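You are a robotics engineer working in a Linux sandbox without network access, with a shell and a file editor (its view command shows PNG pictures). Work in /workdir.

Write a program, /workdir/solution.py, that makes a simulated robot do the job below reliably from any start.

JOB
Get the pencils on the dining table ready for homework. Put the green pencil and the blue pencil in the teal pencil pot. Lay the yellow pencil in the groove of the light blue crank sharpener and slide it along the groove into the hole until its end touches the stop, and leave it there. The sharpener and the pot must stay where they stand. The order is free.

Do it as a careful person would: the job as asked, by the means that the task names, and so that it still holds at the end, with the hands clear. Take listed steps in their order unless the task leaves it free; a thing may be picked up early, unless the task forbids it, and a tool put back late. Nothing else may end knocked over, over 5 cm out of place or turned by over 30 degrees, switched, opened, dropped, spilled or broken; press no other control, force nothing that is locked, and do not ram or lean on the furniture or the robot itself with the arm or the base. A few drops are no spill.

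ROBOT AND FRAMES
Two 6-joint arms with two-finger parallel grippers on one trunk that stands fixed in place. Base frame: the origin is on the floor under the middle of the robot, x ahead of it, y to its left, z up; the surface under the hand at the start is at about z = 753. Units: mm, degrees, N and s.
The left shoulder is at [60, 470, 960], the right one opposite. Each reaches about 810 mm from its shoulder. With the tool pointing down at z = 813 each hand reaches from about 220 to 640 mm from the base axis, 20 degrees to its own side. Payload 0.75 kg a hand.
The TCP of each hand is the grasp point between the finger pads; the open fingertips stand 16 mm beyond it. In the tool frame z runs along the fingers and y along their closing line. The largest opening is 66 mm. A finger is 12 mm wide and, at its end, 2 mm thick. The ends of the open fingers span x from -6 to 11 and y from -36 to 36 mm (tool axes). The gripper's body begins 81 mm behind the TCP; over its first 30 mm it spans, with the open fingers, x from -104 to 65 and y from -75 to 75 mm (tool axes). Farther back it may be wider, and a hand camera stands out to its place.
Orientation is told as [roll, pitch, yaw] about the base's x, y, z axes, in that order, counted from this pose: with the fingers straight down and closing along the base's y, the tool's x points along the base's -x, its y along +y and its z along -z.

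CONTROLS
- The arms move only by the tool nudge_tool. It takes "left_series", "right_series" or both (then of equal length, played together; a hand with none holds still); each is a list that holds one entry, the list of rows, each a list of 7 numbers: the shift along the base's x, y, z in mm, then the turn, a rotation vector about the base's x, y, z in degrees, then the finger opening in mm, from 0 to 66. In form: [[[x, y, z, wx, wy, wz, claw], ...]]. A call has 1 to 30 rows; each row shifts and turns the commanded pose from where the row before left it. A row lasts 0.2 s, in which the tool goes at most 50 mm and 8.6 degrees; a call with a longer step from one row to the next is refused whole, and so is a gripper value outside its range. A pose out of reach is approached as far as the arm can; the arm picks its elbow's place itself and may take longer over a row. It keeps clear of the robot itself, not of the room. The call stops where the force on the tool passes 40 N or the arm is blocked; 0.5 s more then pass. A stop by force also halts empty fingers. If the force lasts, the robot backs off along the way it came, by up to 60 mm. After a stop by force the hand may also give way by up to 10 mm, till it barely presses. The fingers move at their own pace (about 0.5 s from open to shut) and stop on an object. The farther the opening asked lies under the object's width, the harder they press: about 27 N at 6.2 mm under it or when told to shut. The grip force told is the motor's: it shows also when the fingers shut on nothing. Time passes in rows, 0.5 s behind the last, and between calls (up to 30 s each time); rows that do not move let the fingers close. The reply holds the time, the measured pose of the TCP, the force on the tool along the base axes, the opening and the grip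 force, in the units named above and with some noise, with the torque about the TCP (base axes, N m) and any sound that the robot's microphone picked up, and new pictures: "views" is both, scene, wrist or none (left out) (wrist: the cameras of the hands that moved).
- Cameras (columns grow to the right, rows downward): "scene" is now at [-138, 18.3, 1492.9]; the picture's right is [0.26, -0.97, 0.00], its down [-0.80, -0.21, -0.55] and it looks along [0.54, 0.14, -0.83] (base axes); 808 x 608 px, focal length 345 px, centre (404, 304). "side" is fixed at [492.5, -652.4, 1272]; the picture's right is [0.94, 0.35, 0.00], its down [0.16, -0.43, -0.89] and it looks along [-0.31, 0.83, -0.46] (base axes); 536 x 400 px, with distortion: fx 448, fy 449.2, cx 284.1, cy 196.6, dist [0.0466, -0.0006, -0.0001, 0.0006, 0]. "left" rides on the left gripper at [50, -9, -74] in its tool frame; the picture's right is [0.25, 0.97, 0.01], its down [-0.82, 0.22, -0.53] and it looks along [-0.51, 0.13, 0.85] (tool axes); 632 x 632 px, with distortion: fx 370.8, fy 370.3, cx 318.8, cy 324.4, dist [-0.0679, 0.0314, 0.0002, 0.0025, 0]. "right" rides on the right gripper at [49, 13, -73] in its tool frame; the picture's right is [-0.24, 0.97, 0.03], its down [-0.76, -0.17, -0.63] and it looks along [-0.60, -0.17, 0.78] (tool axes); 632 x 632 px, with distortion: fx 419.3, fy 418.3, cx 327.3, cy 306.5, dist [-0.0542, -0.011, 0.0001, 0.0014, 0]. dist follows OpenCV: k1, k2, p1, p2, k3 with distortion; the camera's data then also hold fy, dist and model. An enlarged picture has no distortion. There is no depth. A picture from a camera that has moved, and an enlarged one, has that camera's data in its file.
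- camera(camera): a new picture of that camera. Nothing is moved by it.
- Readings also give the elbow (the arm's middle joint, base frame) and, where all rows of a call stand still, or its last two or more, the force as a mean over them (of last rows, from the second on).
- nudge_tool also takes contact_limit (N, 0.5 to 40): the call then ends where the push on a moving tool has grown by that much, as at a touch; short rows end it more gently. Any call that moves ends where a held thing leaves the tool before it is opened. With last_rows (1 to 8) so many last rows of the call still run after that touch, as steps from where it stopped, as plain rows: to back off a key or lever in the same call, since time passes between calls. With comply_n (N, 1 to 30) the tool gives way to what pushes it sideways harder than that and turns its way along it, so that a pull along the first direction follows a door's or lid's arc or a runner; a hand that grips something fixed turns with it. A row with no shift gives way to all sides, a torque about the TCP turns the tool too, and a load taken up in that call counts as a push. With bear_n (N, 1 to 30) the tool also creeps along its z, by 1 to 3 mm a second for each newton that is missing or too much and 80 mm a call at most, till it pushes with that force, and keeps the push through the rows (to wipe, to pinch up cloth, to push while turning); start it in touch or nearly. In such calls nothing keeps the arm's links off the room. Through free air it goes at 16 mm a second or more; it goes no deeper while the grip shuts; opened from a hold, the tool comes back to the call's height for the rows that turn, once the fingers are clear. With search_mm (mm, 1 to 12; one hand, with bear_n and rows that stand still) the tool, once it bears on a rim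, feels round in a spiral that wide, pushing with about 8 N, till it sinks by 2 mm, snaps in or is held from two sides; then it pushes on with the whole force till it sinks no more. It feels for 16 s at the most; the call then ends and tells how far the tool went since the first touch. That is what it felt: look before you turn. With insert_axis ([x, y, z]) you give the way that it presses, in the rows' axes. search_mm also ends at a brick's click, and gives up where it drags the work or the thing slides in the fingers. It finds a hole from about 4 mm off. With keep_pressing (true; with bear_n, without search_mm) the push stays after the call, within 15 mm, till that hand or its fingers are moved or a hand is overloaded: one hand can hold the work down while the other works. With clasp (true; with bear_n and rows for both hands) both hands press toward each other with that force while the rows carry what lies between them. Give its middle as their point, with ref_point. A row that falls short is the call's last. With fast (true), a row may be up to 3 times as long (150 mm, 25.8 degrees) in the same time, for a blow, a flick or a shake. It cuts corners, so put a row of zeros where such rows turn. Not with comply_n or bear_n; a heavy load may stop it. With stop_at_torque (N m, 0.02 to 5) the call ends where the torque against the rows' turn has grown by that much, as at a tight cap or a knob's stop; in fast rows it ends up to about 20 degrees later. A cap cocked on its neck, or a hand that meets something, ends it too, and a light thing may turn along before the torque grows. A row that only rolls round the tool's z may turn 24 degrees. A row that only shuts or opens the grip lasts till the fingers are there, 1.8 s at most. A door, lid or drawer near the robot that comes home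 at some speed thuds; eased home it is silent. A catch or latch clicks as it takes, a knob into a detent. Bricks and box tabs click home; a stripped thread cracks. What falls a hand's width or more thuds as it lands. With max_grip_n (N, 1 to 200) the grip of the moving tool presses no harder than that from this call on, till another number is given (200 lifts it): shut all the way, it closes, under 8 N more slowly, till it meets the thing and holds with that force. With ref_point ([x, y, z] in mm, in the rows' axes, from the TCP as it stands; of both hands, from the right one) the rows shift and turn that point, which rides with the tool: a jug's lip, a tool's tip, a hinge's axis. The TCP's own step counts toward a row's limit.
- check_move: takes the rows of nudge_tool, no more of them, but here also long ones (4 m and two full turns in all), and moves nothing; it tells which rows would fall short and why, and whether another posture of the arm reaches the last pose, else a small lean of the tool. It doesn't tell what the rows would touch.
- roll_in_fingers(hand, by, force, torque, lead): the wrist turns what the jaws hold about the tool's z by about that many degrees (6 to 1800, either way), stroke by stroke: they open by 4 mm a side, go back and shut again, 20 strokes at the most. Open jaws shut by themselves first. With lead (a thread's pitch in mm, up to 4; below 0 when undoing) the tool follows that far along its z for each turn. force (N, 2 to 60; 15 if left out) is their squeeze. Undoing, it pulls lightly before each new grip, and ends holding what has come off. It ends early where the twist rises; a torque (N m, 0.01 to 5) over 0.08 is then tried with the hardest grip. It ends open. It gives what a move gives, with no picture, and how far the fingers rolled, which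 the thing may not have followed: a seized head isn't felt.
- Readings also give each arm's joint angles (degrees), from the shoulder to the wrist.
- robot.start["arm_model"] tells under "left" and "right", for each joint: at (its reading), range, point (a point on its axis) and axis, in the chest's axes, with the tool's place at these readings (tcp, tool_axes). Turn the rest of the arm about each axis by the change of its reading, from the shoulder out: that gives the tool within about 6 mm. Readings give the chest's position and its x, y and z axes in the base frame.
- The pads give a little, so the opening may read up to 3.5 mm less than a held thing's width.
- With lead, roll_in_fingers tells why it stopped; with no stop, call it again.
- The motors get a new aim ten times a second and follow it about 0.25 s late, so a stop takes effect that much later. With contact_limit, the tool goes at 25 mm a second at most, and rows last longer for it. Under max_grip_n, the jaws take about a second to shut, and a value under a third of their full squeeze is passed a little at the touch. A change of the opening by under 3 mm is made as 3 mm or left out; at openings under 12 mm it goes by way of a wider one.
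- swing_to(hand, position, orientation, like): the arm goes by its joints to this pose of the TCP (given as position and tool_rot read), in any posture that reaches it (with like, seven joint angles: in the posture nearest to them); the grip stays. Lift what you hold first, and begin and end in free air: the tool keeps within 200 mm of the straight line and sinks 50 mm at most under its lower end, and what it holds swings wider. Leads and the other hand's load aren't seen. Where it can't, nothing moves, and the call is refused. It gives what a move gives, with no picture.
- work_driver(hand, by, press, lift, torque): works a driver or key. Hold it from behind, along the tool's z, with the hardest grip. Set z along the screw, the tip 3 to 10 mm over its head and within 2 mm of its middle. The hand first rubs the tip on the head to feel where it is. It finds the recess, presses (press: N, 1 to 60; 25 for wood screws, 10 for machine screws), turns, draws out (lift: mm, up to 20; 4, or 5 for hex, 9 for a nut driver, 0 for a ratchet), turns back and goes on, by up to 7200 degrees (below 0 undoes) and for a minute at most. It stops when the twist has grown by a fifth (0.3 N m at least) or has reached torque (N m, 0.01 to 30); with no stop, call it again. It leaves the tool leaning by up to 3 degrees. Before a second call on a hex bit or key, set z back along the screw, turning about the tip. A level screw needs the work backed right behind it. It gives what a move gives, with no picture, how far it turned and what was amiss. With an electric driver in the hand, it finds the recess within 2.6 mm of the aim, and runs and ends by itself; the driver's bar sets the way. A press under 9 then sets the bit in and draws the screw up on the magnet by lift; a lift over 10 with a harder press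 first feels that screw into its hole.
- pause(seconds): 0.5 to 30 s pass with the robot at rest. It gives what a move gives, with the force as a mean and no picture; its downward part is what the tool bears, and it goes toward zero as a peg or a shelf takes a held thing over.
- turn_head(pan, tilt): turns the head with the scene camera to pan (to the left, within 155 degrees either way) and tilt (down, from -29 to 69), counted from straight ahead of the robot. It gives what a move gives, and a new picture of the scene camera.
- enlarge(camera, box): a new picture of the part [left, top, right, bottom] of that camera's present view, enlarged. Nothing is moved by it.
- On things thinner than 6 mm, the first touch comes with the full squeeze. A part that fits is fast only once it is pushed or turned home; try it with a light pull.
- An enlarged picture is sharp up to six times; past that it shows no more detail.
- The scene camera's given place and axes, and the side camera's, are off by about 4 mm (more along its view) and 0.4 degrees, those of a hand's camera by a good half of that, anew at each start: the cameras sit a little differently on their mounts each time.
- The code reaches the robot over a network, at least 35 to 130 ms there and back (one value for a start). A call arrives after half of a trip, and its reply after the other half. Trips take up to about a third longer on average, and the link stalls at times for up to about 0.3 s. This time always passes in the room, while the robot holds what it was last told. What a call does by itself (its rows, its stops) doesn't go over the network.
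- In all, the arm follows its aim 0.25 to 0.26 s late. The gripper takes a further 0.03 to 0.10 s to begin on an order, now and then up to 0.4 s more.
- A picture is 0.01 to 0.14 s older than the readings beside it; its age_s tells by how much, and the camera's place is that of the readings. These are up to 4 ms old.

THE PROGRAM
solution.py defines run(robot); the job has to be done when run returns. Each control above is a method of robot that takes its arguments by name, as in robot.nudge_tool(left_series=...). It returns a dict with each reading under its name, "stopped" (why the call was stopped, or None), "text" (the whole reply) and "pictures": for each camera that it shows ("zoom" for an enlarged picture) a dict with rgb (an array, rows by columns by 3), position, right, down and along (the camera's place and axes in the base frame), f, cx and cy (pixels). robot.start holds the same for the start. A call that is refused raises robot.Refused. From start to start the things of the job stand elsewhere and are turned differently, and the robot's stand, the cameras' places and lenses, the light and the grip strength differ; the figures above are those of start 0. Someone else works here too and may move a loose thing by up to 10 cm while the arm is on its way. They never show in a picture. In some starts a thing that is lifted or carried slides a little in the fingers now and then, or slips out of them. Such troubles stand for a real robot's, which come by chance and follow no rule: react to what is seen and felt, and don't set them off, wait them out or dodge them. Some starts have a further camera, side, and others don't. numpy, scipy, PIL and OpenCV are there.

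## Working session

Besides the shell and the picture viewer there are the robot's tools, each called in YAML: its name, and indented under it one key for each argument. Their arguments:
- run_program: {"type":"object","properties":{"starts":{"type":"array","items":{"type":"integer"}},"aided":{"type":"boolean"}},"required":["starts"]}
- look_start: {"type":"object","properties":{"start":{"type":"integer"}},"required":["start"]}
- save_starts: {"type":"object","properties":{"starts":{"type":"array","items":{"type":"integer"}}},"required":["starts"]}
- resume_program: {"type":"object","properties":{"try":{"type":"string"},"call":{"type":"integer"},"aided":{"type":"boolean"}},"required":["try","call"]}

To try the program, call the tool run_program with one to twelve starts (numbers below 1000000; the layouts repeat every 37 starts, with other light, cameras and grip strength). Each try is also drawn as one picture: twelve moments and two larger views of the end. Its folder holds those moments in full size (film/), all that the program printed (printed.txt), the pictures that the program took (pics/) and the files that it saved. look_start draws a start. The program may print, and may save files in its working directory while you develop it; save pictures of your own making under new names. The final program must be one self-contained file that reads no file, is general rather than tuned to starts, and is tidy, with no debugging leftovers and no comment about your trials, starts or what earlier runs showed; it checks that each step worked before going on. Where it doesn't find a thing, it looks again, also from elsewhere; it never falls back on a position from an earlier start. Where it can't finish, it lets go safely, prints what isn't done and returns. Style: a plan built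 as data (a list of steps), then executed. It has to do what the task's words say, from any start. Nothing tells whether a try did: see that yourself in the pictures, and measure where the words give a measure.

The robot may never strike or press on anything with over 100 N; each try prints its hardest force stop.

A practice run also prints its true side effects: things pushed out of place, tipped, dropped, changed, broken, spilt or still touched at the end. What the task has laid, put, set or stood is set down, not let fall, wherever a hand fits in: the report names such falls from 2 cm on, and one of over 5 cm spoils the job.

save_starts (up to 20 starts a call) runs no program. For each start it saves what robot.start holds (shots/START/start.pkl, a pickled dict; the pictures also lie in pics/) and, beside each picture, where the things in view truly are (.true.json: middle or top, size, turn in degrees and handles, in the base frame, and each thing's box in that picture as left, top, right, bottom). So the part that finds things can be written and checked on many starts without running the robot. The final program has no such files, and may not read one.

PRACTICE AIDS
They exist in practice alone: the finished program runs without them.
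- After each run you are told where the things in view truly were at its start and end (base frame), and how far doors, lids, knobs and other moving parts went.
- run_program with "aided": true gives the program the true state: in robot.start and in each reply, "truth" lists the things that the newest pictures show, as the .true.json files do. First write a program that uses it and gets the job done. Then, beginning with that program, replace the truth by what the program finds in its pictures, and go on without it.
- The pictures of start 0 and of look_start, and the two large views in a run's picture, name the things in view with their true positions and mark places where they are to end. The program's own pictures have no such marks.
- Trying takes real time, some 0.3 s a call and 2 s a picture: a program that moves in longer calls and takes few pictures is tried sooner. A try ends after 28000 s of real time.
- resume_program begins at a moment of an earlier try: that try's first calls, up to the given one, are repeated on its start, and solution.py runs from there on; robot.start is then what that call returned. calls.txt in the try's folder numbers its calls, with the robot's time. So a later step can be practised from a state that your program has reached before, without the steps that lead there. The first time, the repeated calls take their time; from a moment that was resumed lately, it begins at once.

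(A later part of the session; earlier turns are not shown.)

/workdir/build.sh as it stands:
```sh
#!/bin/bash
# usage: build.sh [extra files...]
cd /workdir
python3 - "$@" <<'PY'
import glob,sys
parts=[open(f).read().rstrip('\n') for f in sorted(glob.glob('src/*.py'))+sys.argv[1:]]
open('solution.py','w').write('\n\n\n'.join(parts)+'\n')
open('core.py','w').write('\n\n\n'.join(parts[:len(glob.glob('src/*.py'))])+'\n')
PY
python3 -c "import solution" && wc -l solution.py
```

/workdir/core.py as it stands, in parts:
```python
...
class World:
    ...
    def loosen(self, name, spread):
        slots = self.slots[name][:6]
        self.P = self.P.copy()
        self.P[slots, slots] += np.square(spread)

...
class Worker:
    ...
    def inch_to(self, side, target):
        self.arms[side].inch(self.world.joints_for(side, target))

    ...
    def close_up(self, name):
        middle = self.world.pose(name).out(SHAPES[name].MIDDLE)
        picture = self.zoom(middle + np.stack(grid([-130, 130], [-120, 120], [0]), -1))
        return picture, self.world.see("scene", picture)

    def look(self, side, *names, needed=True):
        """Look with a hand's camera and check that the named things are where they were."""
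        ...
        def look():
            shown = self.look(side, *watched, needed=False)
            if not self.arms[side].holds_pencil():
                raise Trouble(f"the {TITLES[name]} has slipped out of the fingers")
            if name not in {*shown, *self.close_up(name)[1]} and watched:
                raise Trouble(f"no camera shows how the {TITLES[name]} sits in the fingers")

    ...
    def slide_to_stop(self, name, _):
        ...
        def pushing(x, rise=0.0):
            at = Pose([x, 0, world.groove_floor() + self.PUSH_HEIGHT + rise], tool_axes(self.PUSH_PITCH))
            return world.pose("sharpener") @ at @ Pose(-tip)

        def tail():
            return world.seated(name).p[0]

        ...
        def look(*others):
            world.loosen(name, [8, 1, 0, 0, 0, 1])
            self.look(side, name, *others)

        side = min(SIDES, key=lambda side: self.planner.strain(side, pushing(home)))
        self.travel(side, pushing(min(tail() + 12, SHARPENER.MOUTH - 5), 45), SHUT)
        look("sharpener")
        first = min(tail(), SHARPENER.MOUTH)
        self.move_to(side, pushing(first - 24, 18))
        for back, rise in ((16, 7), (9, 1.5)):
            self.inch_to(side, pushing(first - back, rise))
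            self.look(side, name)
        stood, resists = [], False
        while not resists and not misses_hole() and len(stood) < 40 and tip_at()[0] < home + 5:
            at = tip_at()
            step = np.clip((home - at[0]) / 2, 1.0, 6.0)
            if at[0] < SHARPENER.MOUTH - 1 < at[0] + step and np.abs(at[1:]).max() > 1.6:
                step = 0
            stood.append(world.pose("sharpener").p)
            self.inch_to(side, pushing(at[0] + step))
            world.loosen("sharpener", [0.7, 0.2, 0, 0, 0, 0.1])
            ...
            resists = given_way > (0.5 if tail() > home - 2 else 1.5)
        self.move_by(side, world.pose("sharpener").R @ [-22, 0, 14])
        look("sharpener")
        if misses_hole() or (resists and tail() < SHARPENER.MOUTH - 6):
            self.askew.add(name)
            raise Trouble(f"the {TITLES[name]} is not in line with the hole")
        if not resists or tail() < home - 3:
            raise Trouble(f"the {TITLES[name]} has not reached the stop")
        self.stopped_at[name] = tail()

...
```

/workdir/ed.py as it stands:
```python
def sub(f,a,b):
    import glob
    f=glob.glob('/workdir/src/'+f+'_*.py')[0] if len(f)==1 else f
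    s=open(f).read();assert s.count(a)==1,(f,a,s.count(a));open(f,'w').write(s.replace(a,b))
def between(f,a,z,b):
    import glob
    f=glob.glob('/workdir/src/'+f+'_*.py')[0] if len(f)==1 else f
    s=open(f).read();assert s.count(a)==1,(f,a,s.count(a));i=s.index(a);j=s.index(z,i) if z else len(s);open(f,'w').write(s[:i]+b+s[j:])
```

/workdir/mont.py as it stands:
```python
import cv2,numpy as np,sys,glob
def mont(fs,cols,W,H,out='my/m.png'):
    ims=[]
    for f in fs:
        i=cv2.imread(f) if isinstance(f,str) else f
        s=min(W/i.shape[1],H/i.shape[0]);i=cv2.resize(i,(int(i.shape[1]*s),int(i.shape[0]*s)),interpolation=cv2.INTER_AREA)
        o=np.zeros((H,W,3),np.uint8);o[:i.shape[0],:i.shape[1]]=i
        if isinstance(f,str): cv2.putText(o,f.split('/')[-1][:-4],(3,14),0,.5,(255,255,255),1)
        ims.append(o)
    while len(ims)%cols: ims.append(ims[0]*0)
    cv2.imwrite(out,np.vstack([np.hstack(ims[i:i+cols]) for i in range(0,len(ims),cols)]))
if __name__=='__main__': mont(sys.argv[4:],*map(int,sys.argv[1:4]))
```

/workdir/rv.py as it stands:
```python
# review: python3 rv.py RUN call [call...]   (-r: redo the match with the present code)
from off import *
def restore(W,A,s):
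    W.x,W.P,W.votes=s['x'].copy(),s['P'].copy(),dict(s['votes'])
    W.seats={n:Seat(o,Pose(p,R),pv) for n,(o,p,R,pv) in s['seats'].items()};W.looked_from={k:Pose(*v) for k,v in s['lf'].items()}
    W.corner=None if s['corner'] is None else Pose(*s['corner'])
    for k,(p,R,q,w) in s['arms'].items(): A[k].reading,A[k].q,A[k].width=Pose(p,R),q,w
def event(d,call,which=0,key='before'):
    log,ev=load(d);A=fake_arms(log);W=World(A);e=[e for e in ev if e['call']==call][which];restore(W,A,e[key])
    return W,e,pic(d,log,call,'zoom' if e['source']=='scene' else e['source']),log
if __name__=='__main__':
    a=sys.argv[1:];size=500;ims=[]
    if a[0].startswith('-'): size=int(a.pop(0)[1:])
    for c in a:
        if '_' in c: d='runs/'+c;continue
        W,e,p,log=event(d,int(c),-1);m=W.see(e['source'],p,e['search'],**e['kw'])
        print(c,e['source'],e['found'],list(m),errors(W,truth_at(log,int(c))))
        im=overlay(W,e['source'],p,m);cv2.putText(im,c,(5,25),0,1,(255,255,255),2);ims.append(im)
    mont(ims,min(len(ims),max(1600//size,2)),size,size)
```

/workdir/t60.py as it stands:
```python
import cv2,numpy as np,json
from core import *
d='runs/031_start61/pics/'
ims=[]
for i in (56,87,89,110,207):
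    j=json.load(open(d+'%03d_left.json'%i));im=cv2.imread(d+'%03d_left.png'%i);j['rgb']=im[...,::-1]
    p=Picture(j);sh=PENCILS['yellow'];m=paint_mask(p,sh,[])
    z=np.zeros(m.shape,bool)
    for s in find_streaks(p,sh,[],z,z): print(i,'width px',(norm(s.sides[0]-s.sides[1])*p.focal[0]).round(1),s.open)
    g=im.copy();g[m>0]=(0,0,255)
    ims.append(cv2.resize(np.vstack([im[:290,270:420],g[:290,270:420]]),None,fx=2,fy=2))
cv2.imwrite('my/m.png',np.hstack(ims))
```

```bash
cd /workdir && python3 t32.py 025_start75:230:yellow 025_start75:233:yellow 025_start75:236:yellow 2>&1 | tail -12 || true; python3 t32.py 025_start75:233:yellow 025_start75:236:yellow; cat runs/025_start75/printed.txt | cut -c1-150 | head -20; sed -e 's/paint_mask(p,sh,\[\])/paint_mask(p,sh,[S:=cv2.morphologyEx((coolness(p.rgb)>.05).astype(np.uint8),cv2.MORPH_CLOSE,np.ones((41,41)))])/; s/find_streaks(p,sh,\[\]/find_streaks(p,sh,[S]/; s#my/m.png#my/m2.png#' t60.py > t62.py; python3 t62.py
```

```text
  line if clean.sum() / 2 < max(10, 1.5 * np.polyval(width, s.mean())): area 2202.0 half 22.5 clean 40  
  line if clean.sum() / 2 < max(10, 1.5 * np.polyval(width, s.mean())): area 1074.0 half 14.2 clean 50  
  line if clean.sum() / 2 < max(10, 1.5 * np.polyval(width, s.mean())): area 703.0 half 9.9 clean 10  
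  line self.wood.append(beyond / (max(left, right) + 1) - 1.1) area 306.0 half 3.1 clean 109 [ True  True] [-0.5  -0.12]
  line self.wood.append(beyond / (max(left, right) + 1) - 1.1) area 134.0 half 5.8 clean 29 [ True False] [-0.04 -1.1 ]
025_start75:236:yellow ['sharpener', 'green']
  line self.wood.append(beyond / (max(left, right) + 1) - 1.1) area 2934.0 half 40.1 clean 141 [False False] [-0.02 -1.1 ]
  line if clean.sum() / 2 < max(10, 1.5 * np.polyval(width, s.mean())): area 2026.0 half 21.6 clean 40  
  line if clean.sum() / 2 < max(10, 1.5 * np.polyval(width, s.mean())): area 1076.0 half 14.3 clean 51  
  line if free.sum() < 20: area 722.0 half 9.7 clean 129  
  line self.wood.append(beyond / (max(left, right) + 1) - 1.1) area 172.0 half 3.1 clean 59 [False  True] [ 0.18 -0.12]
  line self.wood.append(beyond / (max(left, right) + 1) - 1.1) area 105.0 half 6.2 clean 21 [ True False] [-0.02 -1.1 ]
025_start75:233:yellow ['sharpener', 'green']
  line self.wood.append(beyond / (max(left, right) + 1) - 1.1) area 2696.0 half 37.5 clean 132 [False False] [ 0.03 -1.1 ]
  line if clean.sum() / 2 < max(10, 1.5 * np.polyval(width, s.mean())): area 2202.0 half 22.5 clean 40  
  line if clean.sum() / 2 < max(10, 1.5 * np.polyval(width, s.mean())): area 1074.0 half 14.2 clean 50  
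  line if clean.sum() / 2 < max(10, 1.5 * np.polyval(width, s.mean())): area 703.0 half 9.9 clean 10  
  line self.wood.append(beyond / (max(left, right) + 1) - 1.1) area 306.0 half 3.1 clean 109 [ True  True] [-0.5  -0.12]
  line self.wood.append(beyond / (max(left, right) + 1) - 1.1) area 134.0 half 5.8 clean 29 [ True False] [-0.04 -1.1 ]
025_start75:236:yellow ['sharpener', 'green']
  line self.wood.append(beyond / (max(left, right) + 1) - 1.1) area 2934.0 half 40.1 clean 141 [False False] [-0.02 -1.1 ]
  line if clean.sum() / 2 < max(10, 1.5 * np.polyval(width, s.mean())): area 2026.0 half 21.6 clean 40  
  line if clean.sum() / 2 < max(10, 1.5 * np.polyval(width, s.mean())): area 1076.0 half 14.3 clean 51  
  line if free.sum() < 20: area 722.0 half 9.7 clean 129  
  line self.wood.append(beyond / (max(left, right) + 1) - 1.1) area 172.0 half 3.1 clean 59 [False  True] [ 0.18 -0.12]
  line self.wood.append(beyond / (max(left, right) + 1) - 1.1) area 105.0 half 6.2 clean 21 [ True False] [-0.02 -1.1 ]
put the green pencil in the pot
  the green pencil is not where it was
put the blue pencil in the pot
lay the yellow pencil in the groove
lay the yellow pencil in the groove
slide the yellow pencil to the stop
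put the green pencil in the pot
put the green pencil in the pot
All done.
56 width px [18.5 19.6] [False False]
87 width px [28.  28.2] [False  True]
89 width px [24.2 25.2] [False  True]
110 width px [25.7 26.8] [False  True]
207 width px [25.8 27. ] [False  True]
```

View /workdir/my/m.png

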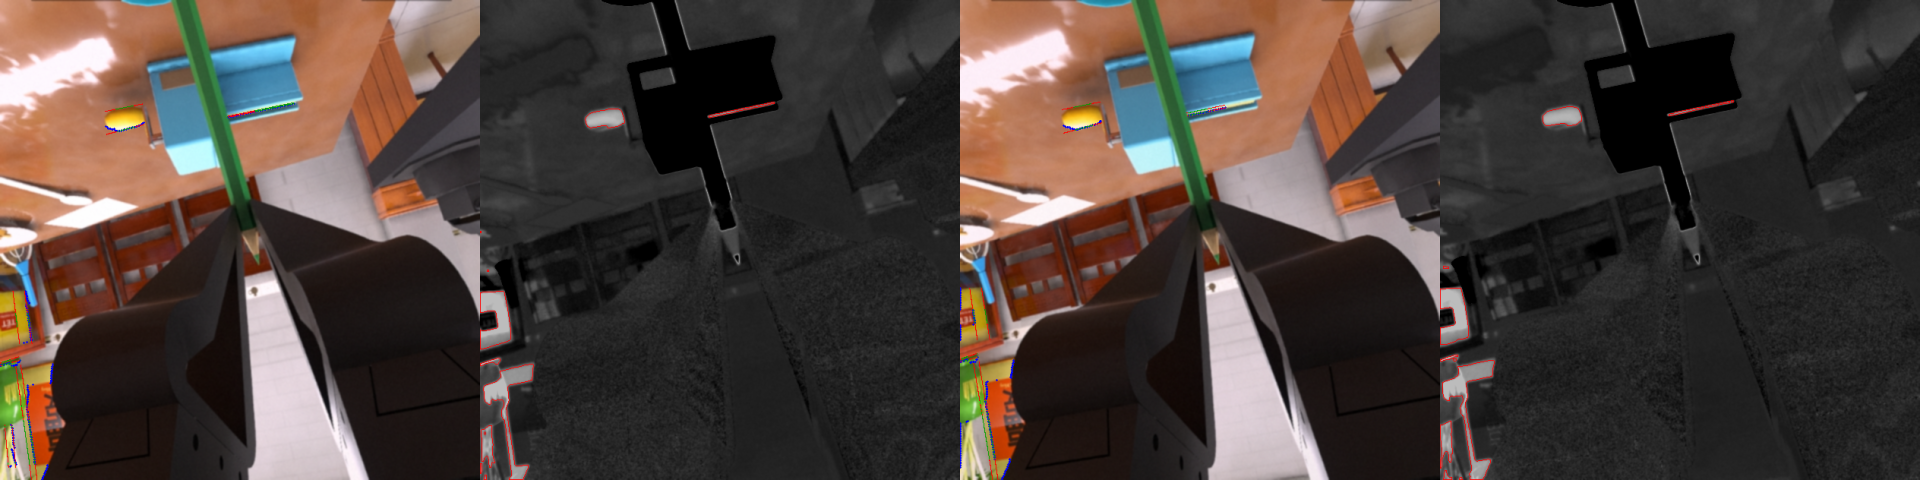

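```bash
cd /workdir && python3 - <<'E'
from ed import *
sub('g','''            world.loosen(name, [8, 1, 0, 0, 0, 1])
            self.look(side, name, *others)
''','''            world.loosen(name, [8, 1, 0, 0, 0, 1])
            if name not in self.look(side, *others) and name not in self.close_up(name)[1]:
                self.look(side, name)
''')
sub('g','''            self.inch_to(side, pushing(first - back, rise))
            self.look(side, name)
''','''            self.inch_to(side, pushing(first - back, rise))
            self.look(side)
''')
sub('g','self.stopped_at[name] = tail()','self.stopped_at[name] = min(tail(), home)')
E
./build.sh; cat src/h_plan.py; cat runs/031_start66/printed.txt; ls runs/031_start66/pics/*.png | sed 's/.*\///' | tr '\n' ' '
```

```text
1791 solution.py
# ---------------------------------------------------------------------------- the plan

Step = namedtuple("Step", "words pencil place action check after", defaults=[None])
TRIES = 8


def build_plan():
    lay = Step("lay the yellow pencil in the groove", "yellow", "sharpener", Worker.bring, Worker.is_in)
    return [
        Step("put the green pencil in the pot", "green", "pot", Worker.bring, Worker.is_in),
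        Step("put the blue pencil in the pot", "blue", "pot", Worker.bring, Worker.is_in),
        lay,
        Step("slide the yellow pencil to the stop", "yellow", "sharpener", Worker.slide_to_stop, Worker.is_at_stop,
             after=lay),
    ]


def attempt(worker, action, *arguments):
    """Run an action; tell what troubled it, if anything did."""
    try:
        action(worker, *arguments)
        return True
    except (Trouble, ValueError, worker.robot.Refused) as trouble:
        print(f"  {trouble}")
        return False


def take_stock(worker, troubled):
    """Free the hands and look over the table."""
    for _ in range(TRIES):
        troubled = (troubled and not attempt(worker, Worker.let_go)) or not attempt(worker, Worker.survey)
        if not troubled:
            break
    return not troubled


def execute(worker, plan):
    """Work at the steps, the easiest first, until their checks hold; give those that are not done."""
    def done(step):
        return step is None or step.check(worker, step.pencil, step.place)

    tries, troubled = dict.fromkeys(plan, 0), False
    while take_stock(worker, troubled):
        due = [step for step in plan
               if worker.is_found(step.pencil) and done(step.after) and not done(step) and tries[step] < TRIES]
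        if not due:
            break
        step = min(due, key=lambda step: worker.effort(step.pencil, step.place) + 3 * tries[step])
        print(step.words)
        tries[step] += 1
        troubled = not attempt(worker, step.action, step.pencil, step.place)
    return [step for step in plan if not done(step)]


def run(robot):
    left_over = execute(Worker(robot), build_plan())
    print("Not done: " + "; ".join(step.words for step in left_over) if left_over else "All done.")
put the blue pencil in the pot
lay the yellow pencil in the groove
  the yellow pencil has no place in reach
put the green pencil in the pot
lay the yellow pencil in the groove
slide the yellow pencil to the stop
All done.
000_left.png 000_right.png 000_scene.png 000_side.png 003_scene.png 004_zoom.png 005_zoom.png 006_zoom.png 007_zoom.png 008_zoom.png 009_zoom.png 012_right.png 013_zoom.png 015_right.png 018_right.png 020_right.png 026_right.png 029_right.png 030_zoom.png 033_right.png 034_zoom.png 036_right.png 037_zoom.png 048_zoom.png 049_zoom.png 050_zoom.png 051_zoom.png 052_zoom.png 055_left.png 056_zoom.png 058_left.png 061_left.png 064_left.png 070_left.png 072_left.png 074_zoom.png 077_zoom.png 081_left.png 083_zoom.png 085_left.png 086_zoom.png 089_left.png 090_zoom.png 099_zoom.png 100_zoom.png 101_zoom.png 102_zoom.png 103_zoom.png 106_right.png 107_zoom.png 109_right.png 112_right.png 114_right.png 120_right.png 122_right.png 123_zoom.png 127_right.png 128_zoom.png 130_right.png 131_zoom.png 141_zoom.png 142_zoom.png 143_zoom.png 144_zoom.png 146_left.png 147_zoom.png 150_left.png 152_left.png 154_left.png 160_left.png 162_left.png 163_zoom.png 167_left.png 168_zoom.png 170_left.png 171_zoom.png 181_zoom.png 182_zoom.png 183_zoom.png 187_left.png 190_left.png 192_left.png 194_left.png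 197_left.png 199_left.png 201_left.png 203_left.png 205_left.png 207_left.png 209_left.png 212_left.png 214_left.png 216_left.png 218_left.png 223_zoom.png 224_zoom.png 225_zoom.png 
```

```bash
cd /workdir && cat src/f_planner.py
```

```text
# ---------------------------------------------------------------------------- grasps and paths

PLATFORM = (-300, -700, 0), (176, 700, 834)
KEPT_FROM_PLATFORM = (-300, -700, 0), (205, 700, 835)  # the robot won't take a hand in here
CHAIR = (200, -500, -300), (900, -15, 300)             # beside the table, from its near right corner
TIP_GAP, DETOUR = 0.2, 4.0

# Where a pencil is to go: frames of its held end on a thing, each with a cost; the holds (end,
# mm from it, cost) and finger pitches that suit; how far over its place the descent starts, the
# heights at which it may halt to line the pencil up, and how far aside the pencil may then be.
Goal = namedtuple("Goal", "on places costs holds pitches descent halts play")
# A way to pick a pencil up: grip is the tool's pose in the held end's frame, way points up from it.
Grasp = namedtuple("Grasp", "side end grip opening way cost")


def tool_axes(pitch, roll=0.0):
    """Fingers down across a level x, their tips pitched toward it."""
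    return turned(AHEAD, roll) @ turned(-LEFT, pitch) @ np.diag([1.0, -1.0, -1.0])


def grip_pose(along, pitch, roll, skew, opening):
    """The tool astride a lying pencil, with its lowest corner just over the table."""
    corner = (np.abs(np.sin(np.radians(pitch))) * (Fingers.FRONT - Fingers.BACK)
              + np.abs(np.sin(np.radians(roll))) * opening) / 2
    between_tips = np.multiply.outer(along, AHEAD) + np.multiply.outer(corner + TIP_GAP - Pencil.LIES_AT, UP)
    return Pose(between_tips, turned(UP, skew) @ tool_axes(pitch, roll)) @ Pose(-Fingers.END)


def room_cost(room):
    return np.where(room < 0, np.inf, 4 * np.maximum(1 - room / 8, 0) ** 2)


def cheapest(costs, further_cost):
    """The least total and its index; further_cost is asked only where it could matter."""
    best = np.inf, None
    for index in np.argsort(costs):
        if costs[index] >= best[0] - 0.2:
            break
        total = costs[index] + further_cost(index)
        if total < best[0]:
            best = total, index
    return best


class Planner:
    """Chooses grasps, places and paths that are in easy reach and clear of everything."""

    def __init__(self, world):
        self.world, self.failed_grasps = world, []

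    def strain(self, side, tool):
        kin, q = self.world.arms[side].kin, self.world.joints_for(side, tool)
        gap = box_distance(kin.pose(q).out(Fingers.CORNERS), *KEPT_FROM_PLATFORM).min(-1)
        height = self.world.pose("table").into(tool.out(Fingers.CORNERS))[..., 2].min(-1)
        return np.where((gap > 0) & (height > 8), kin.strain(q), np.inf)

    def wariness(self, side, tools):
        """A cost for poses like those of grasps that have failed."""
        return sum(2 * np.exp(-(norm(tools.p - failed.p) / 30) ** 2 - (norm(rotvec(tools.R @ failed.R.T)) / 12) ** 2)
                   for hand, failed in self.failed_grasps if hand == side)

    def distance(self, points, apart_from):
        """From the points to the nearest thing other than the table top."""
        world = self.world
        found = [box_distance(points, *PLATFORM),
                 box_distance((world.pose("table") @ world.corner).into(points), *CHAIR)]
        found += [SHAPES[name].distance(world.pose(name).into(points) / world.scale(name))
                  for name in world.seats if name != apart_from]
        return np.min(found, 0)

    def room(self, tools, opening, name=None, held=None, over_table=False):
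        """The room to spare round the hand at each pose, and round a pencil whose end's frame is held."""
        points = Fingers(opening).points()
        slack = np.minimum(1 + 0.06 * norm(points - Fingers.END), 10)
        if held is not None:
            points = np.vstack([points, held.out(PENCILS[name].axis(20))])
            slack = np.r_[slack, np.full(20, Pencil.RADIUS - 1.5)]
        points = tools.out(points)
        distance = self.distance(points, name)
        if over_table:
            distance = np.minimum(distance, self.world.pose("table").into(points)[..., 2])
        return (distance - slack).min(-1)

    def room_to_droop(self, tools, name):
        """How far from the pot and the sharpener a held pencil would be, had it swung down in the fingers."""
        world = self.world
        ends = world.seated(name).out(PENCILS[name].axis()) - Fingers.END
        drooped = unit(tools.R @ unit(ends[norm(ends).argmax()]) - 1.2 * UP)
        points = tools.out(Fingers.END) + np.multiply.outer(np.linspace(0, norm(ends).max(), 15), drooped)
        return np.min([shape.distance(world.pose(key).into(points)) for key, shape in SOLIDS.items()], (0, 1))

    def swings_free(self, name, end, along, skew):
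        """Whether a lying pencil strikes nothing when skewed fingers shut and turn it."""
        turns = Pose(AHEAD * along, turned(UP, np.linspace(0, skew, 5))) @ Pose(-AHEAD * along)
        points = (self.world.pose(name) @ PENCILS[name].ends[end] @ turns).out(PENCILS[name].axis(20))
        distance = self.distance(np.stack([points, points + 12 * UP], 1), name)
        return (distance > np.minimum(distance[0], Pencil.RADIUS + 2) - 0.5).all()

    # Goals.

    def goal(self, name, place):
        return {"pot": self.pot_goal, "sharpener": self.groove_goal}[place](name)

    def pot_goal(self, name):
        turn, lean, ahead, aside = grid(np.arange(0, 360, 15), [9, 18], [4, 11], [-11, 0, 11])
        down = unit(heading(turn) * np.tan(np.radians(lean))[:, None] - UP)
        feet = heading(turn) * ahead[:, None] + heading(turn + 90) * aside[:, None] + UP * (POT.FLOOR + 6)
        return Goal("pot", pose_along(feet - down * PENCILS[name].length, down), (18 - lean) / 20,
                    holds=[("point", 23, 0), ("tail", 12, 1), ("tail", 22, 1.2)], pitches=[0, 12, 24, 34],
                    descent=110, halts=[102, 98, 96, 96, 96], play=6)

    def groove_goal(self, name):
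        gaps, in_groove = np.arange(9.0, 26, 3), self.world.rides_on(name) == "sharpener"
        along = (SHARPENER.FACE * self.world.scale("sharpener") - gaps
                 - PENCILS[name].length * self.world.scale(name))
        tails = np.outer(along, AHEAD) + UP * (self.world.groove_floor() + Pencil.LIES_AT)
        return Goal("sharpener", pose_along(tails, AHEAD + 0 * tails), np.abs(gaps - 18) / 10,
                    holds=[("tail", 12, 0), ("tail", 8, 0.6), ("tail", 2 if in_groove else 19, 0.6)],
                    pitches=[-15, -5, 5, 15, 25, 35], descent=32, halts=[17, 14] + [12] * 7, play=1.4)

    def table_goal(self, name, next_goal):
        """Free places on the table, near the pencil, where it can be picked up for the next goal."""
        world, shape = self.world, PENCILS[name]
        x, y, yaw = grid(np.arange(260, 540, 25), np.arange(-240, 340, 25), np.arange(0, 360, 30))
        lying = pose_along(np.stack([x, y, 0 * x + Pencil.LIES_AT], -1), heading(yaw)) @ Pose(-AHEAD * shape.length / 2)
        points = (world.pose("table") @ lying).out(shape.axis(8))
        free = (world.over_table(points).min(-1) > 35) & (self.distance(points, name).min(-1) > 25)
        lying, points = lying[free], points[free]
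        end, along, _ = next_goal.holds[0]
        grip = grip_pose(along, 15.0, 0.0, 0.0, LET_GO)
        tools = world.pose("table") @ lying @ shape.ends[end] @ grip
        costs = np.min([self.strain(side, tools) + self.best_place(side, name, grip, next_goal)[0]
                        for side in SIDES], 0)
        costs += norm(points - world.pose(name).out(shape.axis(8))).mean(-1) / 60
        best = np.argsort(costs)[:400]
        costs = np.minimum(costs[best] + room_cost(self.room(tools[best], LET_GO, name) - 6), 100)
        holds = [(end, along, abs(along - 30) / 40) for end in shape.ends for along in (14, 30, 48, 68)]
        return Goal("table", lying[best], costs, holds=[*holds, ("tail", 2, 3)], pitches=[-18, 0, 18, 35],
                    descent=32, halts=[15] + [12] * 4, play=4)

    # Choices.

    def best_place(self, side, name, grip, goal, end="tail"):
        """The cost and the frame of the best of a goal's places for a pencil held with this grip."""
        places = goal.places @ PENCILS[name].ends[end] if goal.on == "table" else goal.places
        tools = self.world.pose(goal.on) @ places @ grip
        costs = goal.costs + self.strain(side, tools) + 0.3 * self.strain(side, tools.shifted(UP * goal.descent))

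        def crowding(index):
            way_down = tools[index].shifted(np.linspace(0 * UP, UP * goal.descent, 8))
            return room_cost(self.room(way_down, LET_GO, name, grip.inverse()).min())

        cost, index = cheapest(costs, crowding)
        return cost, None if index is None else places[index]

    def best_grasp(self, name, goal, sides=SIDES):
        """The best way to pick a pencil up for a goal, or None."""
        world, shape, pencil = self.world, PENCILS[name], self.world.pose(name)
        points = pencil.out(shape.axis(14))
        from_pot = min((points - world.pose("pot").p) * [1, 1, 0], key=norm)
        way = (UP + 0.15 * unit(from_pot) * (norm(from_pot) < POT.RIM + 15)
               + 0.25 * AHEAD * (box_distance(points, *PLATFORM).min() < 25)
               - 0.4 * world.pose("sharpener").R[:, 0] * (world.rides_on(name) == "sharpener"))
        pitch, roll, skew, opening = grid(goal.pitches, [0, -10, 10], [0, -10, 10, -20, 20], [LET_GO, 14])
        plain = (np.abs(pitch - np.median(goal.pitches)) / 40 + np.abs(roll) / 4 + (skew / 10) ** 2
                 + (LET_GO - opening) / 8 + np.where((np.abs(skew) > 10) & (opening < LET_GO), np.inf, 0))
        options = list(itertools.product(sides, goal.holds))
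        costs = []
        for side, (end, along, cost) in options:
            tools = pencil @ shape.ends[end] @ grip_pose(along, pitch, roll, skew, opening)
            costs.append(plain + cost + self.strain(side, tools) + self.wariness(side, tools))

        def grasp(index, cost=None):
            (side, (end, along, _)), i = options[index // len(pitch)], index % len(pitch)
            return Grasp(side, end, grip_pose(along, pitch[i], roll[i], skew[i], opening[i]), opening[i], way, cost)

        @functools.lru_cache(maxsize=None)
        def placing(option, pitch, roll):
            side, (end, along, _) = options[option]
            grip = grip_pose(along, pitch, roll, 0.0, 0.0)
            return grip.inverse(), self.best_place(side, name, grip, goal, end)[0]

        def further_cost(index):
            option, i = divmod(index, len(pitch))
            (end, along, _), (held, cost) = options[option][1], placing(option, pitch[i], roll[i])
            if cost == np.inf or (skew[i] and not self.swings_free(name, end, along, skew[i])):
                return np.inf
            tool = pencil @ shape.ends[end] @ grasp(index).grip
            lifting = self.room(tool.shifted(np.outer([20, 45], way)), opening[i], name, held)
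            return cost + room_cost(min(self.room(tool, opening[i], name), *lifting))

        cost, index = cheapest(np.concatenate(costs), further_cost)
        return None if index is None else grasp(index, cost)

    def next_move(self, name, place):
        """A goal and a grasp: for the place itself, or else for a spot on the way if that is far easier."""
        goal = self.goal(name, place)
        grasp = self.best_grasp(name, goal)
        if grasp is None or grasp.cost > DETOUR + 3:
            spot = self.table_goal(name, goal)
            easier = self.best_grasp(name, spot)
            if easier and (grasp is None or easier.cost + DETOUR < grasp.cost):
                return spot, easier
        if grasp is None:
            raise Trouble(f"no hand can get at the {TITLES[name]}")
        return goal, grasp

    def line(self, side, start, shift):
        shares = np.linspace(0, 1, int(norm(shift) / 25) + 2)
        return [self.world.joints_for(side, start.shifted(share * shift)) for share in shares]

    def route(self, side, target, opening, name=None):
        """Joint waypoints to a tool pose: up, across at the lowest level with room, and down."""
        world, best = self.world, (-np.inf, None)
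        start, held = world.pose(side), world.seated(name) if name else None
        for level in min(start.p[2], target.p[2]) + np.arange(0, 301, 20):
            waypoints = [*self.line(side, start, UP * max(level - start.p[2], 0)),
                         *self.line(side, target, UP * max(level - target.p[2], 0))[::-1]]
            path = np.vstack([np.linspace(a, b, int(np.abs((b - a) * [4, 4, 3, 2, 2, 1]).max() / 5) + 2)
                              for a, b in zip(waypoints, waypoints[1:])])
            tools = world.tool(side, path)
            room = self.room(tools, opening, name, held, over_table=True)
            away = np.array([norm((tools.p - tools.p[end])[:, :2]) + 2 * norm(rotvec(tools.R @ tools.R[end].T))
                             for end in (0, -1)])
            wanted = np.minimum(room[[0, -1], None], 3) - 2 + 0.7 * away
            spare = (room - wanted.min(0, initial=22)).min()
            if name:
                spare = (self.room_to_droop(tools, name) - 8).min(initial=spare, where=away.min(0) > 4)
            if spare >= 0:
                return waypoints
            if room.min() > min(room[0], room[-1], 0) - 4:
                best = max(best, (spare, waypoints), key=lambda pair: pair[0])
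        if best[1] is None:
            raise Trouble(f"the {side} hand has no clear way")
        return best[1]
```

```bash
cd /workdir && python3 - <<'E'
import cv2,numpy as np
from mont import mont
d='runs/031_start66/pics/'
mont([cv2.imread(d+n+'.png') for n in '064_left 070_left 072_left 074_zoom 077_zoom 083_zoom 090_zoom 099_zoom'.split()],4,450,420)
E
```

```text
(no output)
```

View /workdir/my/m.png

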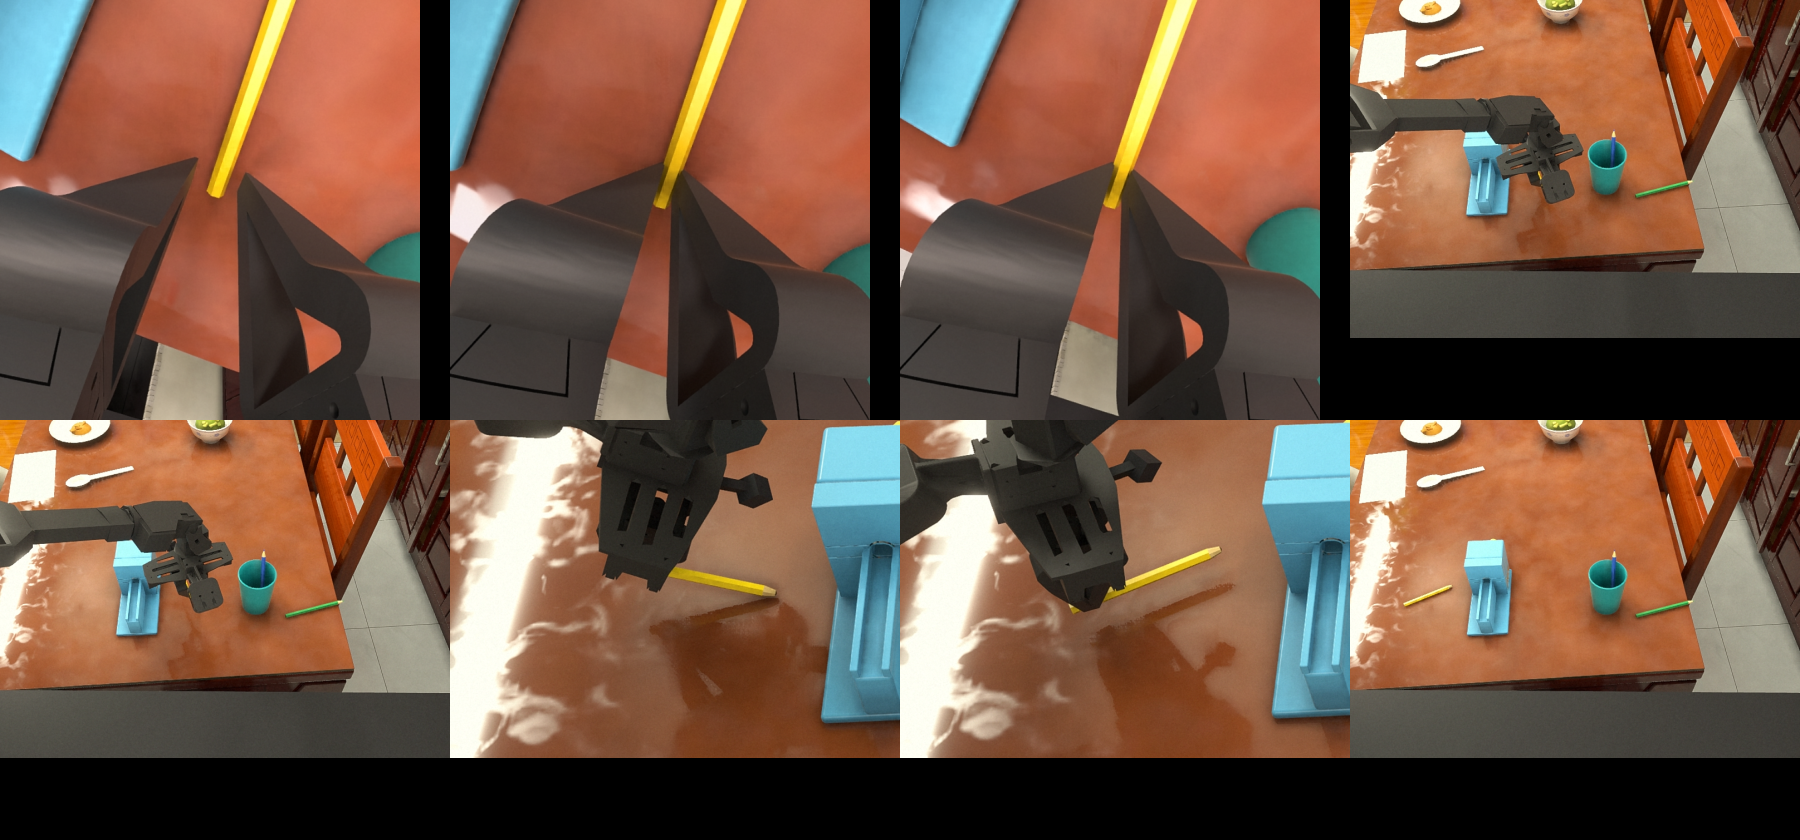

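```bash
cd /workdir && ./build.sh && cp solution.py my/solution_032.py && cp -r src my/src_032 && awk 'length>120' solution.py | wc -l; python3 -m pyflakes solution.py 2>&1 | head; df -h /workdir | tail -1
```

```text
1791 solution.py
0
python3.13: No module named pyflakes
/dev/vda        252G  8.7G   73G  11% /
```

run_program:
  starts: [61,58,59,62,63,64,67,70,71,72,80,81]

```text
start 61: the program ran to its end; ended at 273 s after 176 calls; force stops 0; side effects: none; picture: runs/032_start61/film.png
truly, at the start (base frame, mm): coloured pencil middle [284.0, -148.0, 751.0], turned -127.0 degrees; pencil pot middle [403.0, -25.0, 795.0], turned -82.0 degrees; coloured pencil middle [267.0, -48.0, 751.0], turned -144.0 degrees; pencil middle [282.0, 53.0, 751.0], turned 57.0 degrees; sharpener bore top [386.0, 165.0, 797.0], turned -78.0 degrees; crank pencil sharpener middle [407.0, 170.0, 797.0], turned -78.0 degrees; sharpener crank middle [510.0, 191.0, 788.0], turned to -0.0 degrees (shut 0.0, open 360.0)
truly, at the end (base frame, mm): coloured pencil middle [416.0, -22.0, 812.0], turned -23.0 degrees; pencil pot middle [403.0, -25.0, 795.0], turned -82.0 degrees; coloured pencil middle [397.0, -39.0, 813.0], turned 46.0 degrees; pencil middle [385.0, 164.0, 801.0], turned 12.0 degrees; sharpener bore top [387.0, 166.0, 797.0], turned -78.0 degrees; crank pencil sharpener middle [408.0, 170.0, 797.0], turned -78.0 degrees
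truly, parts that move: sharpener crank turns from 0 (shut) to 360 (open) degrees: -0 at the start, -0 to -0 on the way, 0 at the end
lay the yellow pencil in the groove
slide the yellow pencil to the stop
put the green pencil in the pot
  the right camera does not show the green pencil
put the blue pencil in the pot
put the green pencil in the pot
All done.

start 58: the program ran to its end; ended at 349 s after 213 calls; force stops 0; side effects: none; picture: runs/032_start58/film.png
truly, at the start (base frame, mm): coloured pencil middle [375.0, -139.0, 753.0], turned 69.0 degrees; pencil pot middle [476.0, -6.0, 797.0], turned -174.0 degrees; coloured pencil middle [361.0, 45.0, 753.0], turned -38.0 degrees; pencil middle [328.0, 157.0, 753.0], turned -50.0 degrees; sharpener bore top [446.0, 183.0, 799.0], turned -79.0 degrees; crank pencil sharpener middle [468.0, 187.0, 799.0], turned -79.0 degrees; sharpener crank middle [571.0, 207.0, 789.0], turned to -0.0 degrees (shut 0.0, open 360.0)
truly, at the end (base frame, mm): coloured pencil middle [485.0, 8.0, 814.0], turned -166.0 degrees; pencil pot middle [476.0, -6.0, 797.0], turned -174.0 degrees; coloured pencil middle [480.0, -17.0, 812.0], turned 88.0 degrees; pencil middle [445.0, 183.0, 803.0], turned 11.0 degrees; sharpener bore top [447.0, 183.0, 799.0], turned -79.0 degrees; crank pencil sharpener middle [468.0, 187.0, 799.0], turned -79.0 degrees
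truly, parts that move: sharpener crank turns from 0 (shut) to 360 (open) degrees: -0 at the start, -0 to -0 on the way, 0 at the end
put the blue pencil in the pot
  the blue pencil is not where it was
put the green pencil in the pot
  the right arm was stopped: stopped in row 6 (right hand): the held thing left the tool; the commanded pose is now the measured one
put the blue pencil in the pot
put the green pencil in the pot
lay the yellow pencil in the groove
  the left arm was stopped: stopped in row 6 (left hand): the held thing left the tool; the commanded pose is now the measured one
lay the yellow pencil in the groove
slide the yellow pencil to the stop
All done.

start 59: the program ran to its end; ended at 232 s after 144 calls; force stops 0; side effects: none; picture: runs/032_start59/film.png
truly, at the start (base frame, mm): coloured pencil middle [280.0, -104.0, 761.0], turned -84.0 degrees; pencil pot middle [454.0, -63.0, 805.0], turned -95.0 degrees; coloured pencil middle [305.0, 53.0, 761.0], turned 61.0 degrees; pencil middle [431.0, 25.0, 761.0], turned 26.0 degrees; sharpener bore top [448.0, 142.0, 807.0], turned -112.0 degrees; crank pencil sharpener middle [468.0, 134.0, 807.0], turned -112.0 degrees; sharpener crank middle [566.0, 95.0, 798.0], turned to -0.0 degrees (shut 0.0, open 360.0)
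truly, at the end (base frame, mm): coloured pencil middle [469.0, -62.0, 821.0], turned -33.0 degrees; pencil pot middle [454.0, -63.0, 805.0], turned -95.0 degrees; coloured pencil middle [449.0, -79.0, 823.0], turned -78.0 degrees; pencil middle [447.0, 143.0, 811.0], turned -22.0 degrees; sharpener bore top [449.0, 142.0, 807.0], turned -112.0 degrees
truly, parts that move: sharpener crank turns from 0 (shut) to 360 (open) degrees: -0 at the start, -0 to -0 on the way, 0 at the end
put the blue pencil in the pot
put the green pencil in the pot
lay the yellow pencil in the groove
slide the yellow pencil to the stop
All done.

start 62: the program ran to its end; ended at 268 s after 166 calls; force stops 0; side effects: none; picture: runs/032_start62/film.png
truly, at the start (base frame, mm): coloured pencil middle [424.0, 9.0, 751.0], turned -89.0 degrees; pencil pot middle [492.0, 17.0, 795.0], turned -101.0 degrees; coloured pencil middle [360.0, -130.0, 751.0], turned -32.0 degrees; pencil middle [348.0, 165.0, 751.0], turned -92.0 degrees; sharpener bore top [445.0, 191.0, 798.0], turned -87.0 degrees; crank pencil sharpener middle [467.0, 192.0, 798.0], turned -87.0 degrees; sharpener crank middle [572.0, 197.0, 788.0], turned to -0.0 degrees (shut 0.0, open 360.0)
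truly, at the end (base frame, mm): coloured pencil middle [484.0, 30.0, 813.0], turned 83.0 degrees; pencil pot middle [492.0, 17.0, 795.0], turned -101.0 degrees; coloured pencil middle [507.0, 21.0, 813.0], turned -129.0 degrees; pencil middle [445.0, 190.0, 801.0], turned 3.0 degrees; sharpener bore top [447.0, 191.0, 798.0], turned -87.0 degrees; crank pencil sharpener middle [469.0, 192.0, 798.0], turned -87.0 degrees
truly, parts that move: sharpener crank turns from 0 (shut) to 360 (open) degrees: -0 at the start, -0 to -0 on the way, -0 at the end
put the green pencil in the pot
  the green pencil is not where it was
put the blue pencil in the pot
put the green pencil in the pot
lay the yellow pencil in the groove
slide the yellow pencil to the stop
All done.

start 63: the program ran to its end; ended at 244 s after 152 calls; force stops 0; side effects: none; picture: runs/032_start63/film.png
truly, at the start (base frame, mm): coloured pencil middle [399.0, -120.0, 746.0], turned 85.0 degrees; pencil pot middle [471.0, -52.0, 790.0], turned 102.0 degrees; coloured pencil middle [313.0, 114.0, 746.0], turned 106.0 degrees; pencil middle [441.0, 86.0, 746.0], turned -74.0 degrees; sharpener bore top [451.0, 208.0, 792.0], turned -93.0 degrees; crank pencil sharpener middle [473.0, 207.0, 792.0], turned -93.0 degrees; sharpener crank middle [578.0, 201.0, 783.0], turned to -0.0 degrees (shut 0.0, open 360.0)
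truly, at the end (base frame, mm): coloured pencil middle [479.0, -40.0, 807.0], turned 180.0 degrees; pencil pot middle [470.0, -50.0, 790.0], turned 100.0 degrees; coloured pencil middle [484.0, -54.0, 807.0], turned 133.0 degrees; pencil middle [451.0, 209.0, 796.0], turned -3.0 degrees; sharpener bore top [453.0, 208.0, 792.0], turned -93.0 degrees; crank pencil sharpener middle [474.0, 207.0, 792.0], turned -93.0 degrees
truly, parts that move: sharpener crank turns from 0 (shut) to 360 (open) degrees: -0 at the start, -0 to -0 on the way, -0 at the end
put the blue pencil in the pot
put the green pencil in the pot
lay the yellow pencil in the groove
slide the yellow pencil to the stop
All done.

start 64: the program ran to its end; ended at 277 s after 173 calls; force stops 0; side effects: none; picture: runs/032_start64/film.png
truly, at the start (base frame, mm): coloured pencil middle [346.0, -174.0, 746.0], turned -72.0 degrees; pencil pot middle [456.0, -42.0, 790.0], turned -102.0 degrees; coloured pencil middle [334.0, -15.0, 746.0], turned -40.0 degrees; pencil middle [357.0, 62.0, 746.0], turned -160.0 degrees; sharpener bore top [429.0, 161.0, 792.0], turned -106.0 degrees; crank pencil sharpener middle [450.0, 155.0, 792.0], turned -106.0 degrees; sharpener crank middle [551.0, 125.0, 783.0], turned to -0.0 degrees (shut 0.0, open 360.0)
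truly, at the end (base frame, mm): coloured pencil middle [444.0, -30.0, 807.0], turned 88.0 degrees; pencil pot middle [456.0, -42.0, 790.0], turned -102.0 degrees; coloured pencil middle [471.0, -46.0, 809.0], turned -180.0 degrees; pencil middle [428.0, 161.0, 796.0], turned -16.0 degrees; sharpener bore top [430.0, 161.0, 792.0], turned -106.0 degrees
truly, parts that move: sharpener crank turns from 0 (shut) to 360 (open) degrees: -0 at the start, -0 to -0 on the way, 0 at the end
put the green pencil in the pot
  the green pencil is not where it was
put the blue pencil in the pot
put the green pencil in the pot
lay the yellow pencil in the groove
slide the yellow pencil to the stop
All done.

start 67: the program ran to its end; ended at 248 s after 158 calls; force stops 0; side effects: none; picture: runs/032_start67/film.png
truly, at the start (base frame, mm): coloured pencil middle [445.0, -6.0, 764.0], turned -2.0 degrees; pencil pot middle [502.0, 51.0, 808.0], turned -88.0 degrees; coloured pencil middle [343.0, 131.0, 764.0], turned 64.0 degrees; pencil middle [442.0, 177.0, 764.0], turned -23.0 degrees; sharpener bore top [474.0, 268.0, 810.0], turned -96.0 degrees; crank pencil sharpener middle [495.0, 265.0, 810.0], turned -96.0 degrees
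truly, at the end (base frame, mm): coloured pencil middle [516.0, 55.0, 825.0], turned 157.0 degrees; pencil pot middle [502.0, 51.0, 808.0], turned -88.0 degrees; coloured pencil middle [498.0, 34.0, 826.0], turned -72.0 degrees; pencil middle [474.0, 267.0, 814.0], turned -6.0 degrees; sharpener bore top [476.0, 267.0, 810.0], turned -96.0 degrees; crank pencil sharpener middle [497.0, 265.0, 810.0], turned -96.0 degrees
truly, parts that move: sharpener crank turns from 0 (shut) to 360 (open) degrees: -0 at the start, -0 to -0 on the way, -0 at the end
put the blue pencil in the pot
put the green pencil in the pot
lay the yellow pencil in the groove
slide the yellow pencil to the stop
All done.

start 70: the program ran to its end; ended at 329 s after 198 calls; force stops 0; side effects: none; picture: runs/032_start70/film.png
truly, at the start (base frame, mm): coloured pencil middle [504.0, -60.0, 763.0], turned 155.0 degrees; pencil pot middle [565.0, 110.0, 807.0], turned -88.0 degrees; coloured pencil middle [463.0, 69.0, 763.0], turned 88.0 degrees; pencil middle [443.0, 212.0, 763.0], turned -51.0 degrees; sharpener bore top [503.0, 306.0, 809.0], turned -74.0 degrees; crank pencil sharpener middle [523.0, 311.0, 809.0], turned -74.0 degrees; sharpener crank middle [625.0, 340.0, 800.0], turned to -0.0 degrees (shut 0.0, open 360.0)
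truly, at the end (base frame, mm): coloured pencil middle [566.0, 93.0, 825.0], turned -50.0 degrees; pencil pot middle [565.0, 110.0, 807.0], turned -88.0 degrees; coloured pencil middle [574.0, 123.0, 824.0], turned 11.0 degrees; pencil middle [502.0, 306.0, 813.0], turned 16.0 degrees; sharpener bore top [504.0, 306.0, 809.0], turned -74.0 degrees; crank pencil sharpener middle [525.0, 312.0, 809.0], turned -74.0 degrees
truly, parts that move: sharpener crank turns from 0 (shut) to 360 (open) degrees: -0 at the start, -0 to -0 on the way, -0 at the end
put the green pencil in the pot
put the blue pencil in the pot
  the blue pencil is not where it was
lay the yellow pencil in the groove
slide the yellow pencil to the stop
put the blue pencil in the pot
put the blue pencil in the pot
All done.

start 71: the program ran to its end; ended at 249 s after 150 calls; force stops 0; side effects: none; picture: runs/032_start71/film.png
truly, at the start (base frame, mm): coloured pencil middle [358.0, -3.0, 744.0], turned -90.0 degrees; pencil pot middle [470.0, -33.0, 788.0], turned -114.0 degrees; coloured pencil middle [306.0, -130.0, 744.0], turned -38.0 degrees; pencil middle [408.0, 37.0, 744.0], turned -101.0 degrees; sharpener bore top [451.0, 186.0, 791.0], turned -90.0 degrees; crank pencil sharpener middle [473.0, 186.0, 791.0], turned -90.0 degrees; sharpener crank middle [579.0, 187.0, 781.0], turned to -0.0 degrees (shut 0.0, open 360.0)
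truly, at the end (base frame, mm): coloured pencil middle [477.0, -44.0, 804.0], turned 88.0 degrees; pencil pot middle [470.0, -33.0, 788.0], turned -114.0 degrees; coloured pencil middle [481.0, -24.0, 804.0], turned 0.0 degrees; pencil middle [450.0, 185.0, 794.0], turned 0.0 degrees; sharpener bore top [452.0, 186.0, 791.0], turned -90.0 degrees
truly, parts that move: sharpener crank turns from 0 (shut) to 360 (open) degrees: -0 at the start, -0 to -0 on the way, -0 at the end
put the green pencil in the pot
put the blue pencil in the pot
lay the yellow pencil in the groove
slide the yellow pencil to the stop
All done.

start 72: the program ran to its end; ended at 240 s after 153 calls; force stops 0; side effects: none; picture: runs/032_start72/film.png
truly, at the start (base frame, mm): coloured pencil middle [328.0, -37.0, 747.0], turned 71.0 degrees; pencil pot middle [433.0, 11.0, 791.0], turned -92.0 degrees; coloured pencil middle [277.0, 122.0, 747.0], turned -60.0 degrees; pencil middle [350.0, 111.0, 747.0], turned 106.0 degrees; sharpener bore top [377.0, 224.0, 793.0], turned -96.0 degrees; crank pencil sharpener middle [399.0, 222.0, 793.0], turned -96.0 degrees; sharpener crank middle [504.0, 210.0, 784.0], turned to -0.0 degrees (shut 0.0, open 360.0)
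truly, at the end (base frame, mm): coloured pencil middle [443.0, 10.0, 806.0], turned 158.0 degrees; pencil pot middle [433.0, 11.0, 791.0], turned -92.0 degrees; coloured pencil middle [429.0, -7.0, 810.0], turned -103.0 degrees; pencil middle [376.0, 223.0, 797.0], turned -6.0 degrees; sharpener bore top [378.0, 224.0, 793.0], turned -96.0 degrees; crank pencil sharpener middle [399.0, 222.0, 793.0], turned -96.0 degrees; sharpener crank middle [504.0, 210.0, 784.0], turned to 0.0 degrees (shut 0.0, open 360.0)
truly, parts that move: sharpener crank turns from 0 (shut) to 360 (open) degrees: -0 at the start, -0 to -0 on the way, 0 at the end
put the blue pencil in the pot
put the green pencil in the pot
lay the yellow pencil in the groove
slide the yellow pencil to the stop
All done.

start 80: the program ran to its end; ended at 335 s after 207 calls; force stops 0; side effects: none; picture: runs/032_start80/film.png
truly, at the start (base frame, mm): coloured pencil middle [435.0, -163.0, 745.0], turned -120.0 degrees; pencil pot middle [484.0, -38.0, 789.0], turned 121.0 degrees; coloured pencil middle [356.0, 8.0, 745.0], turned -27.0 degrees; pencil middle [425.0, 92.0, 745.0], turned -2.0 degrees; sharpener bore top [457.0, 190.0, 792.0], turned -102.0 degrees; crank pencil sharpener middle [478.0, 185.0, 792.0], turned -102.0 degrees; sharpener crank middle [582.0, 164.0, 782.0], turned to -0.0 degrees (shut 0.0, open 360.0)
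truly, at the end (base frame, mm): coloured pencil middle [498.0, -28.0, 807.0], turned -2.0 degrees; pencil pot middle [485.0, -38.0, 789.0], turned 121.0 degrees; coloured pencil middle [481.0, -56.0, 808.0], turned 97.0 degrees; pencil middle [456.0, 189.0, 795.0], turned -12.0 degrees; sharpener bore top [458.0, 190.0, 792.0], turned -102.0 degrees
truly, parts that move: sharpener crank turns from 0 (shut) to 360 (open) degrees: -0 at the start, -0 to -0 on the way, -0 at the end
put the green pencil in the pot
  the right camera does not show the green pencil
put the blue pencil in the pot
lay the yellow pencil in the groove
slide the yellow pencil to the stop
put the green pencil in the pot
put the green pencil in the pot
All done.

start 81: the program ran to its end; ended at 314 s after 197 calls; force stops 0; side effects: none; picture: runs/032_start81/film.png
truly, at the start (base frame, mm): coloured pencil middle [451.0, -170.0, 746.0], turned 74.0 degrees; pencil pot middle [542.0, -9.0, 790.0], turned -88.0 degrees; coloured pencil middle [365.0, -102.0, 746.0], turned 115.0 degrees; pencil middle [460.0, 64.0, 746.0], turned 108.0 degrees; sharpener bore top [485.0, 188.0, 792.0], turned -93.0 degrees; crank pencil sharpener middle [506.0, 187.0, 792.0], turned -93.0 degrees; sharpener crank middle [612.0, 182.0, 783.0], turned to -0.0 degrees (shut 0.0, open 360.0)
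truly, at the end (base frame, mm): coloured pencil middle [532.0, 5.0, 809.0], turned 80.0 degrees; pencil pot middle [542.0, -9.0, 790.0], turned -88.0 degrees; coloured pencil middle [545.0, 3.0, 806.0], turned 98.0 degrees; pencil middle [484.0, 187.0, 796.0], turned -3.0 degrees; sharpener bore top [486.0, 188.0, 792.0], turned -93.0 degrees
truly, parts that move: sharpener crank turns from 0 (shut) to 360 (open) degrees: -0 at the start, -0 to -0 on the way, 0 at the end
put the blue pencil in the pot
put the green pencil in the pot
  the green pencil is not where it was
lay the yellow pencil in the groove
slide the yellow pencil to the stop
put the green pencil in the pot
put the green pencil in the pot
All done.
```

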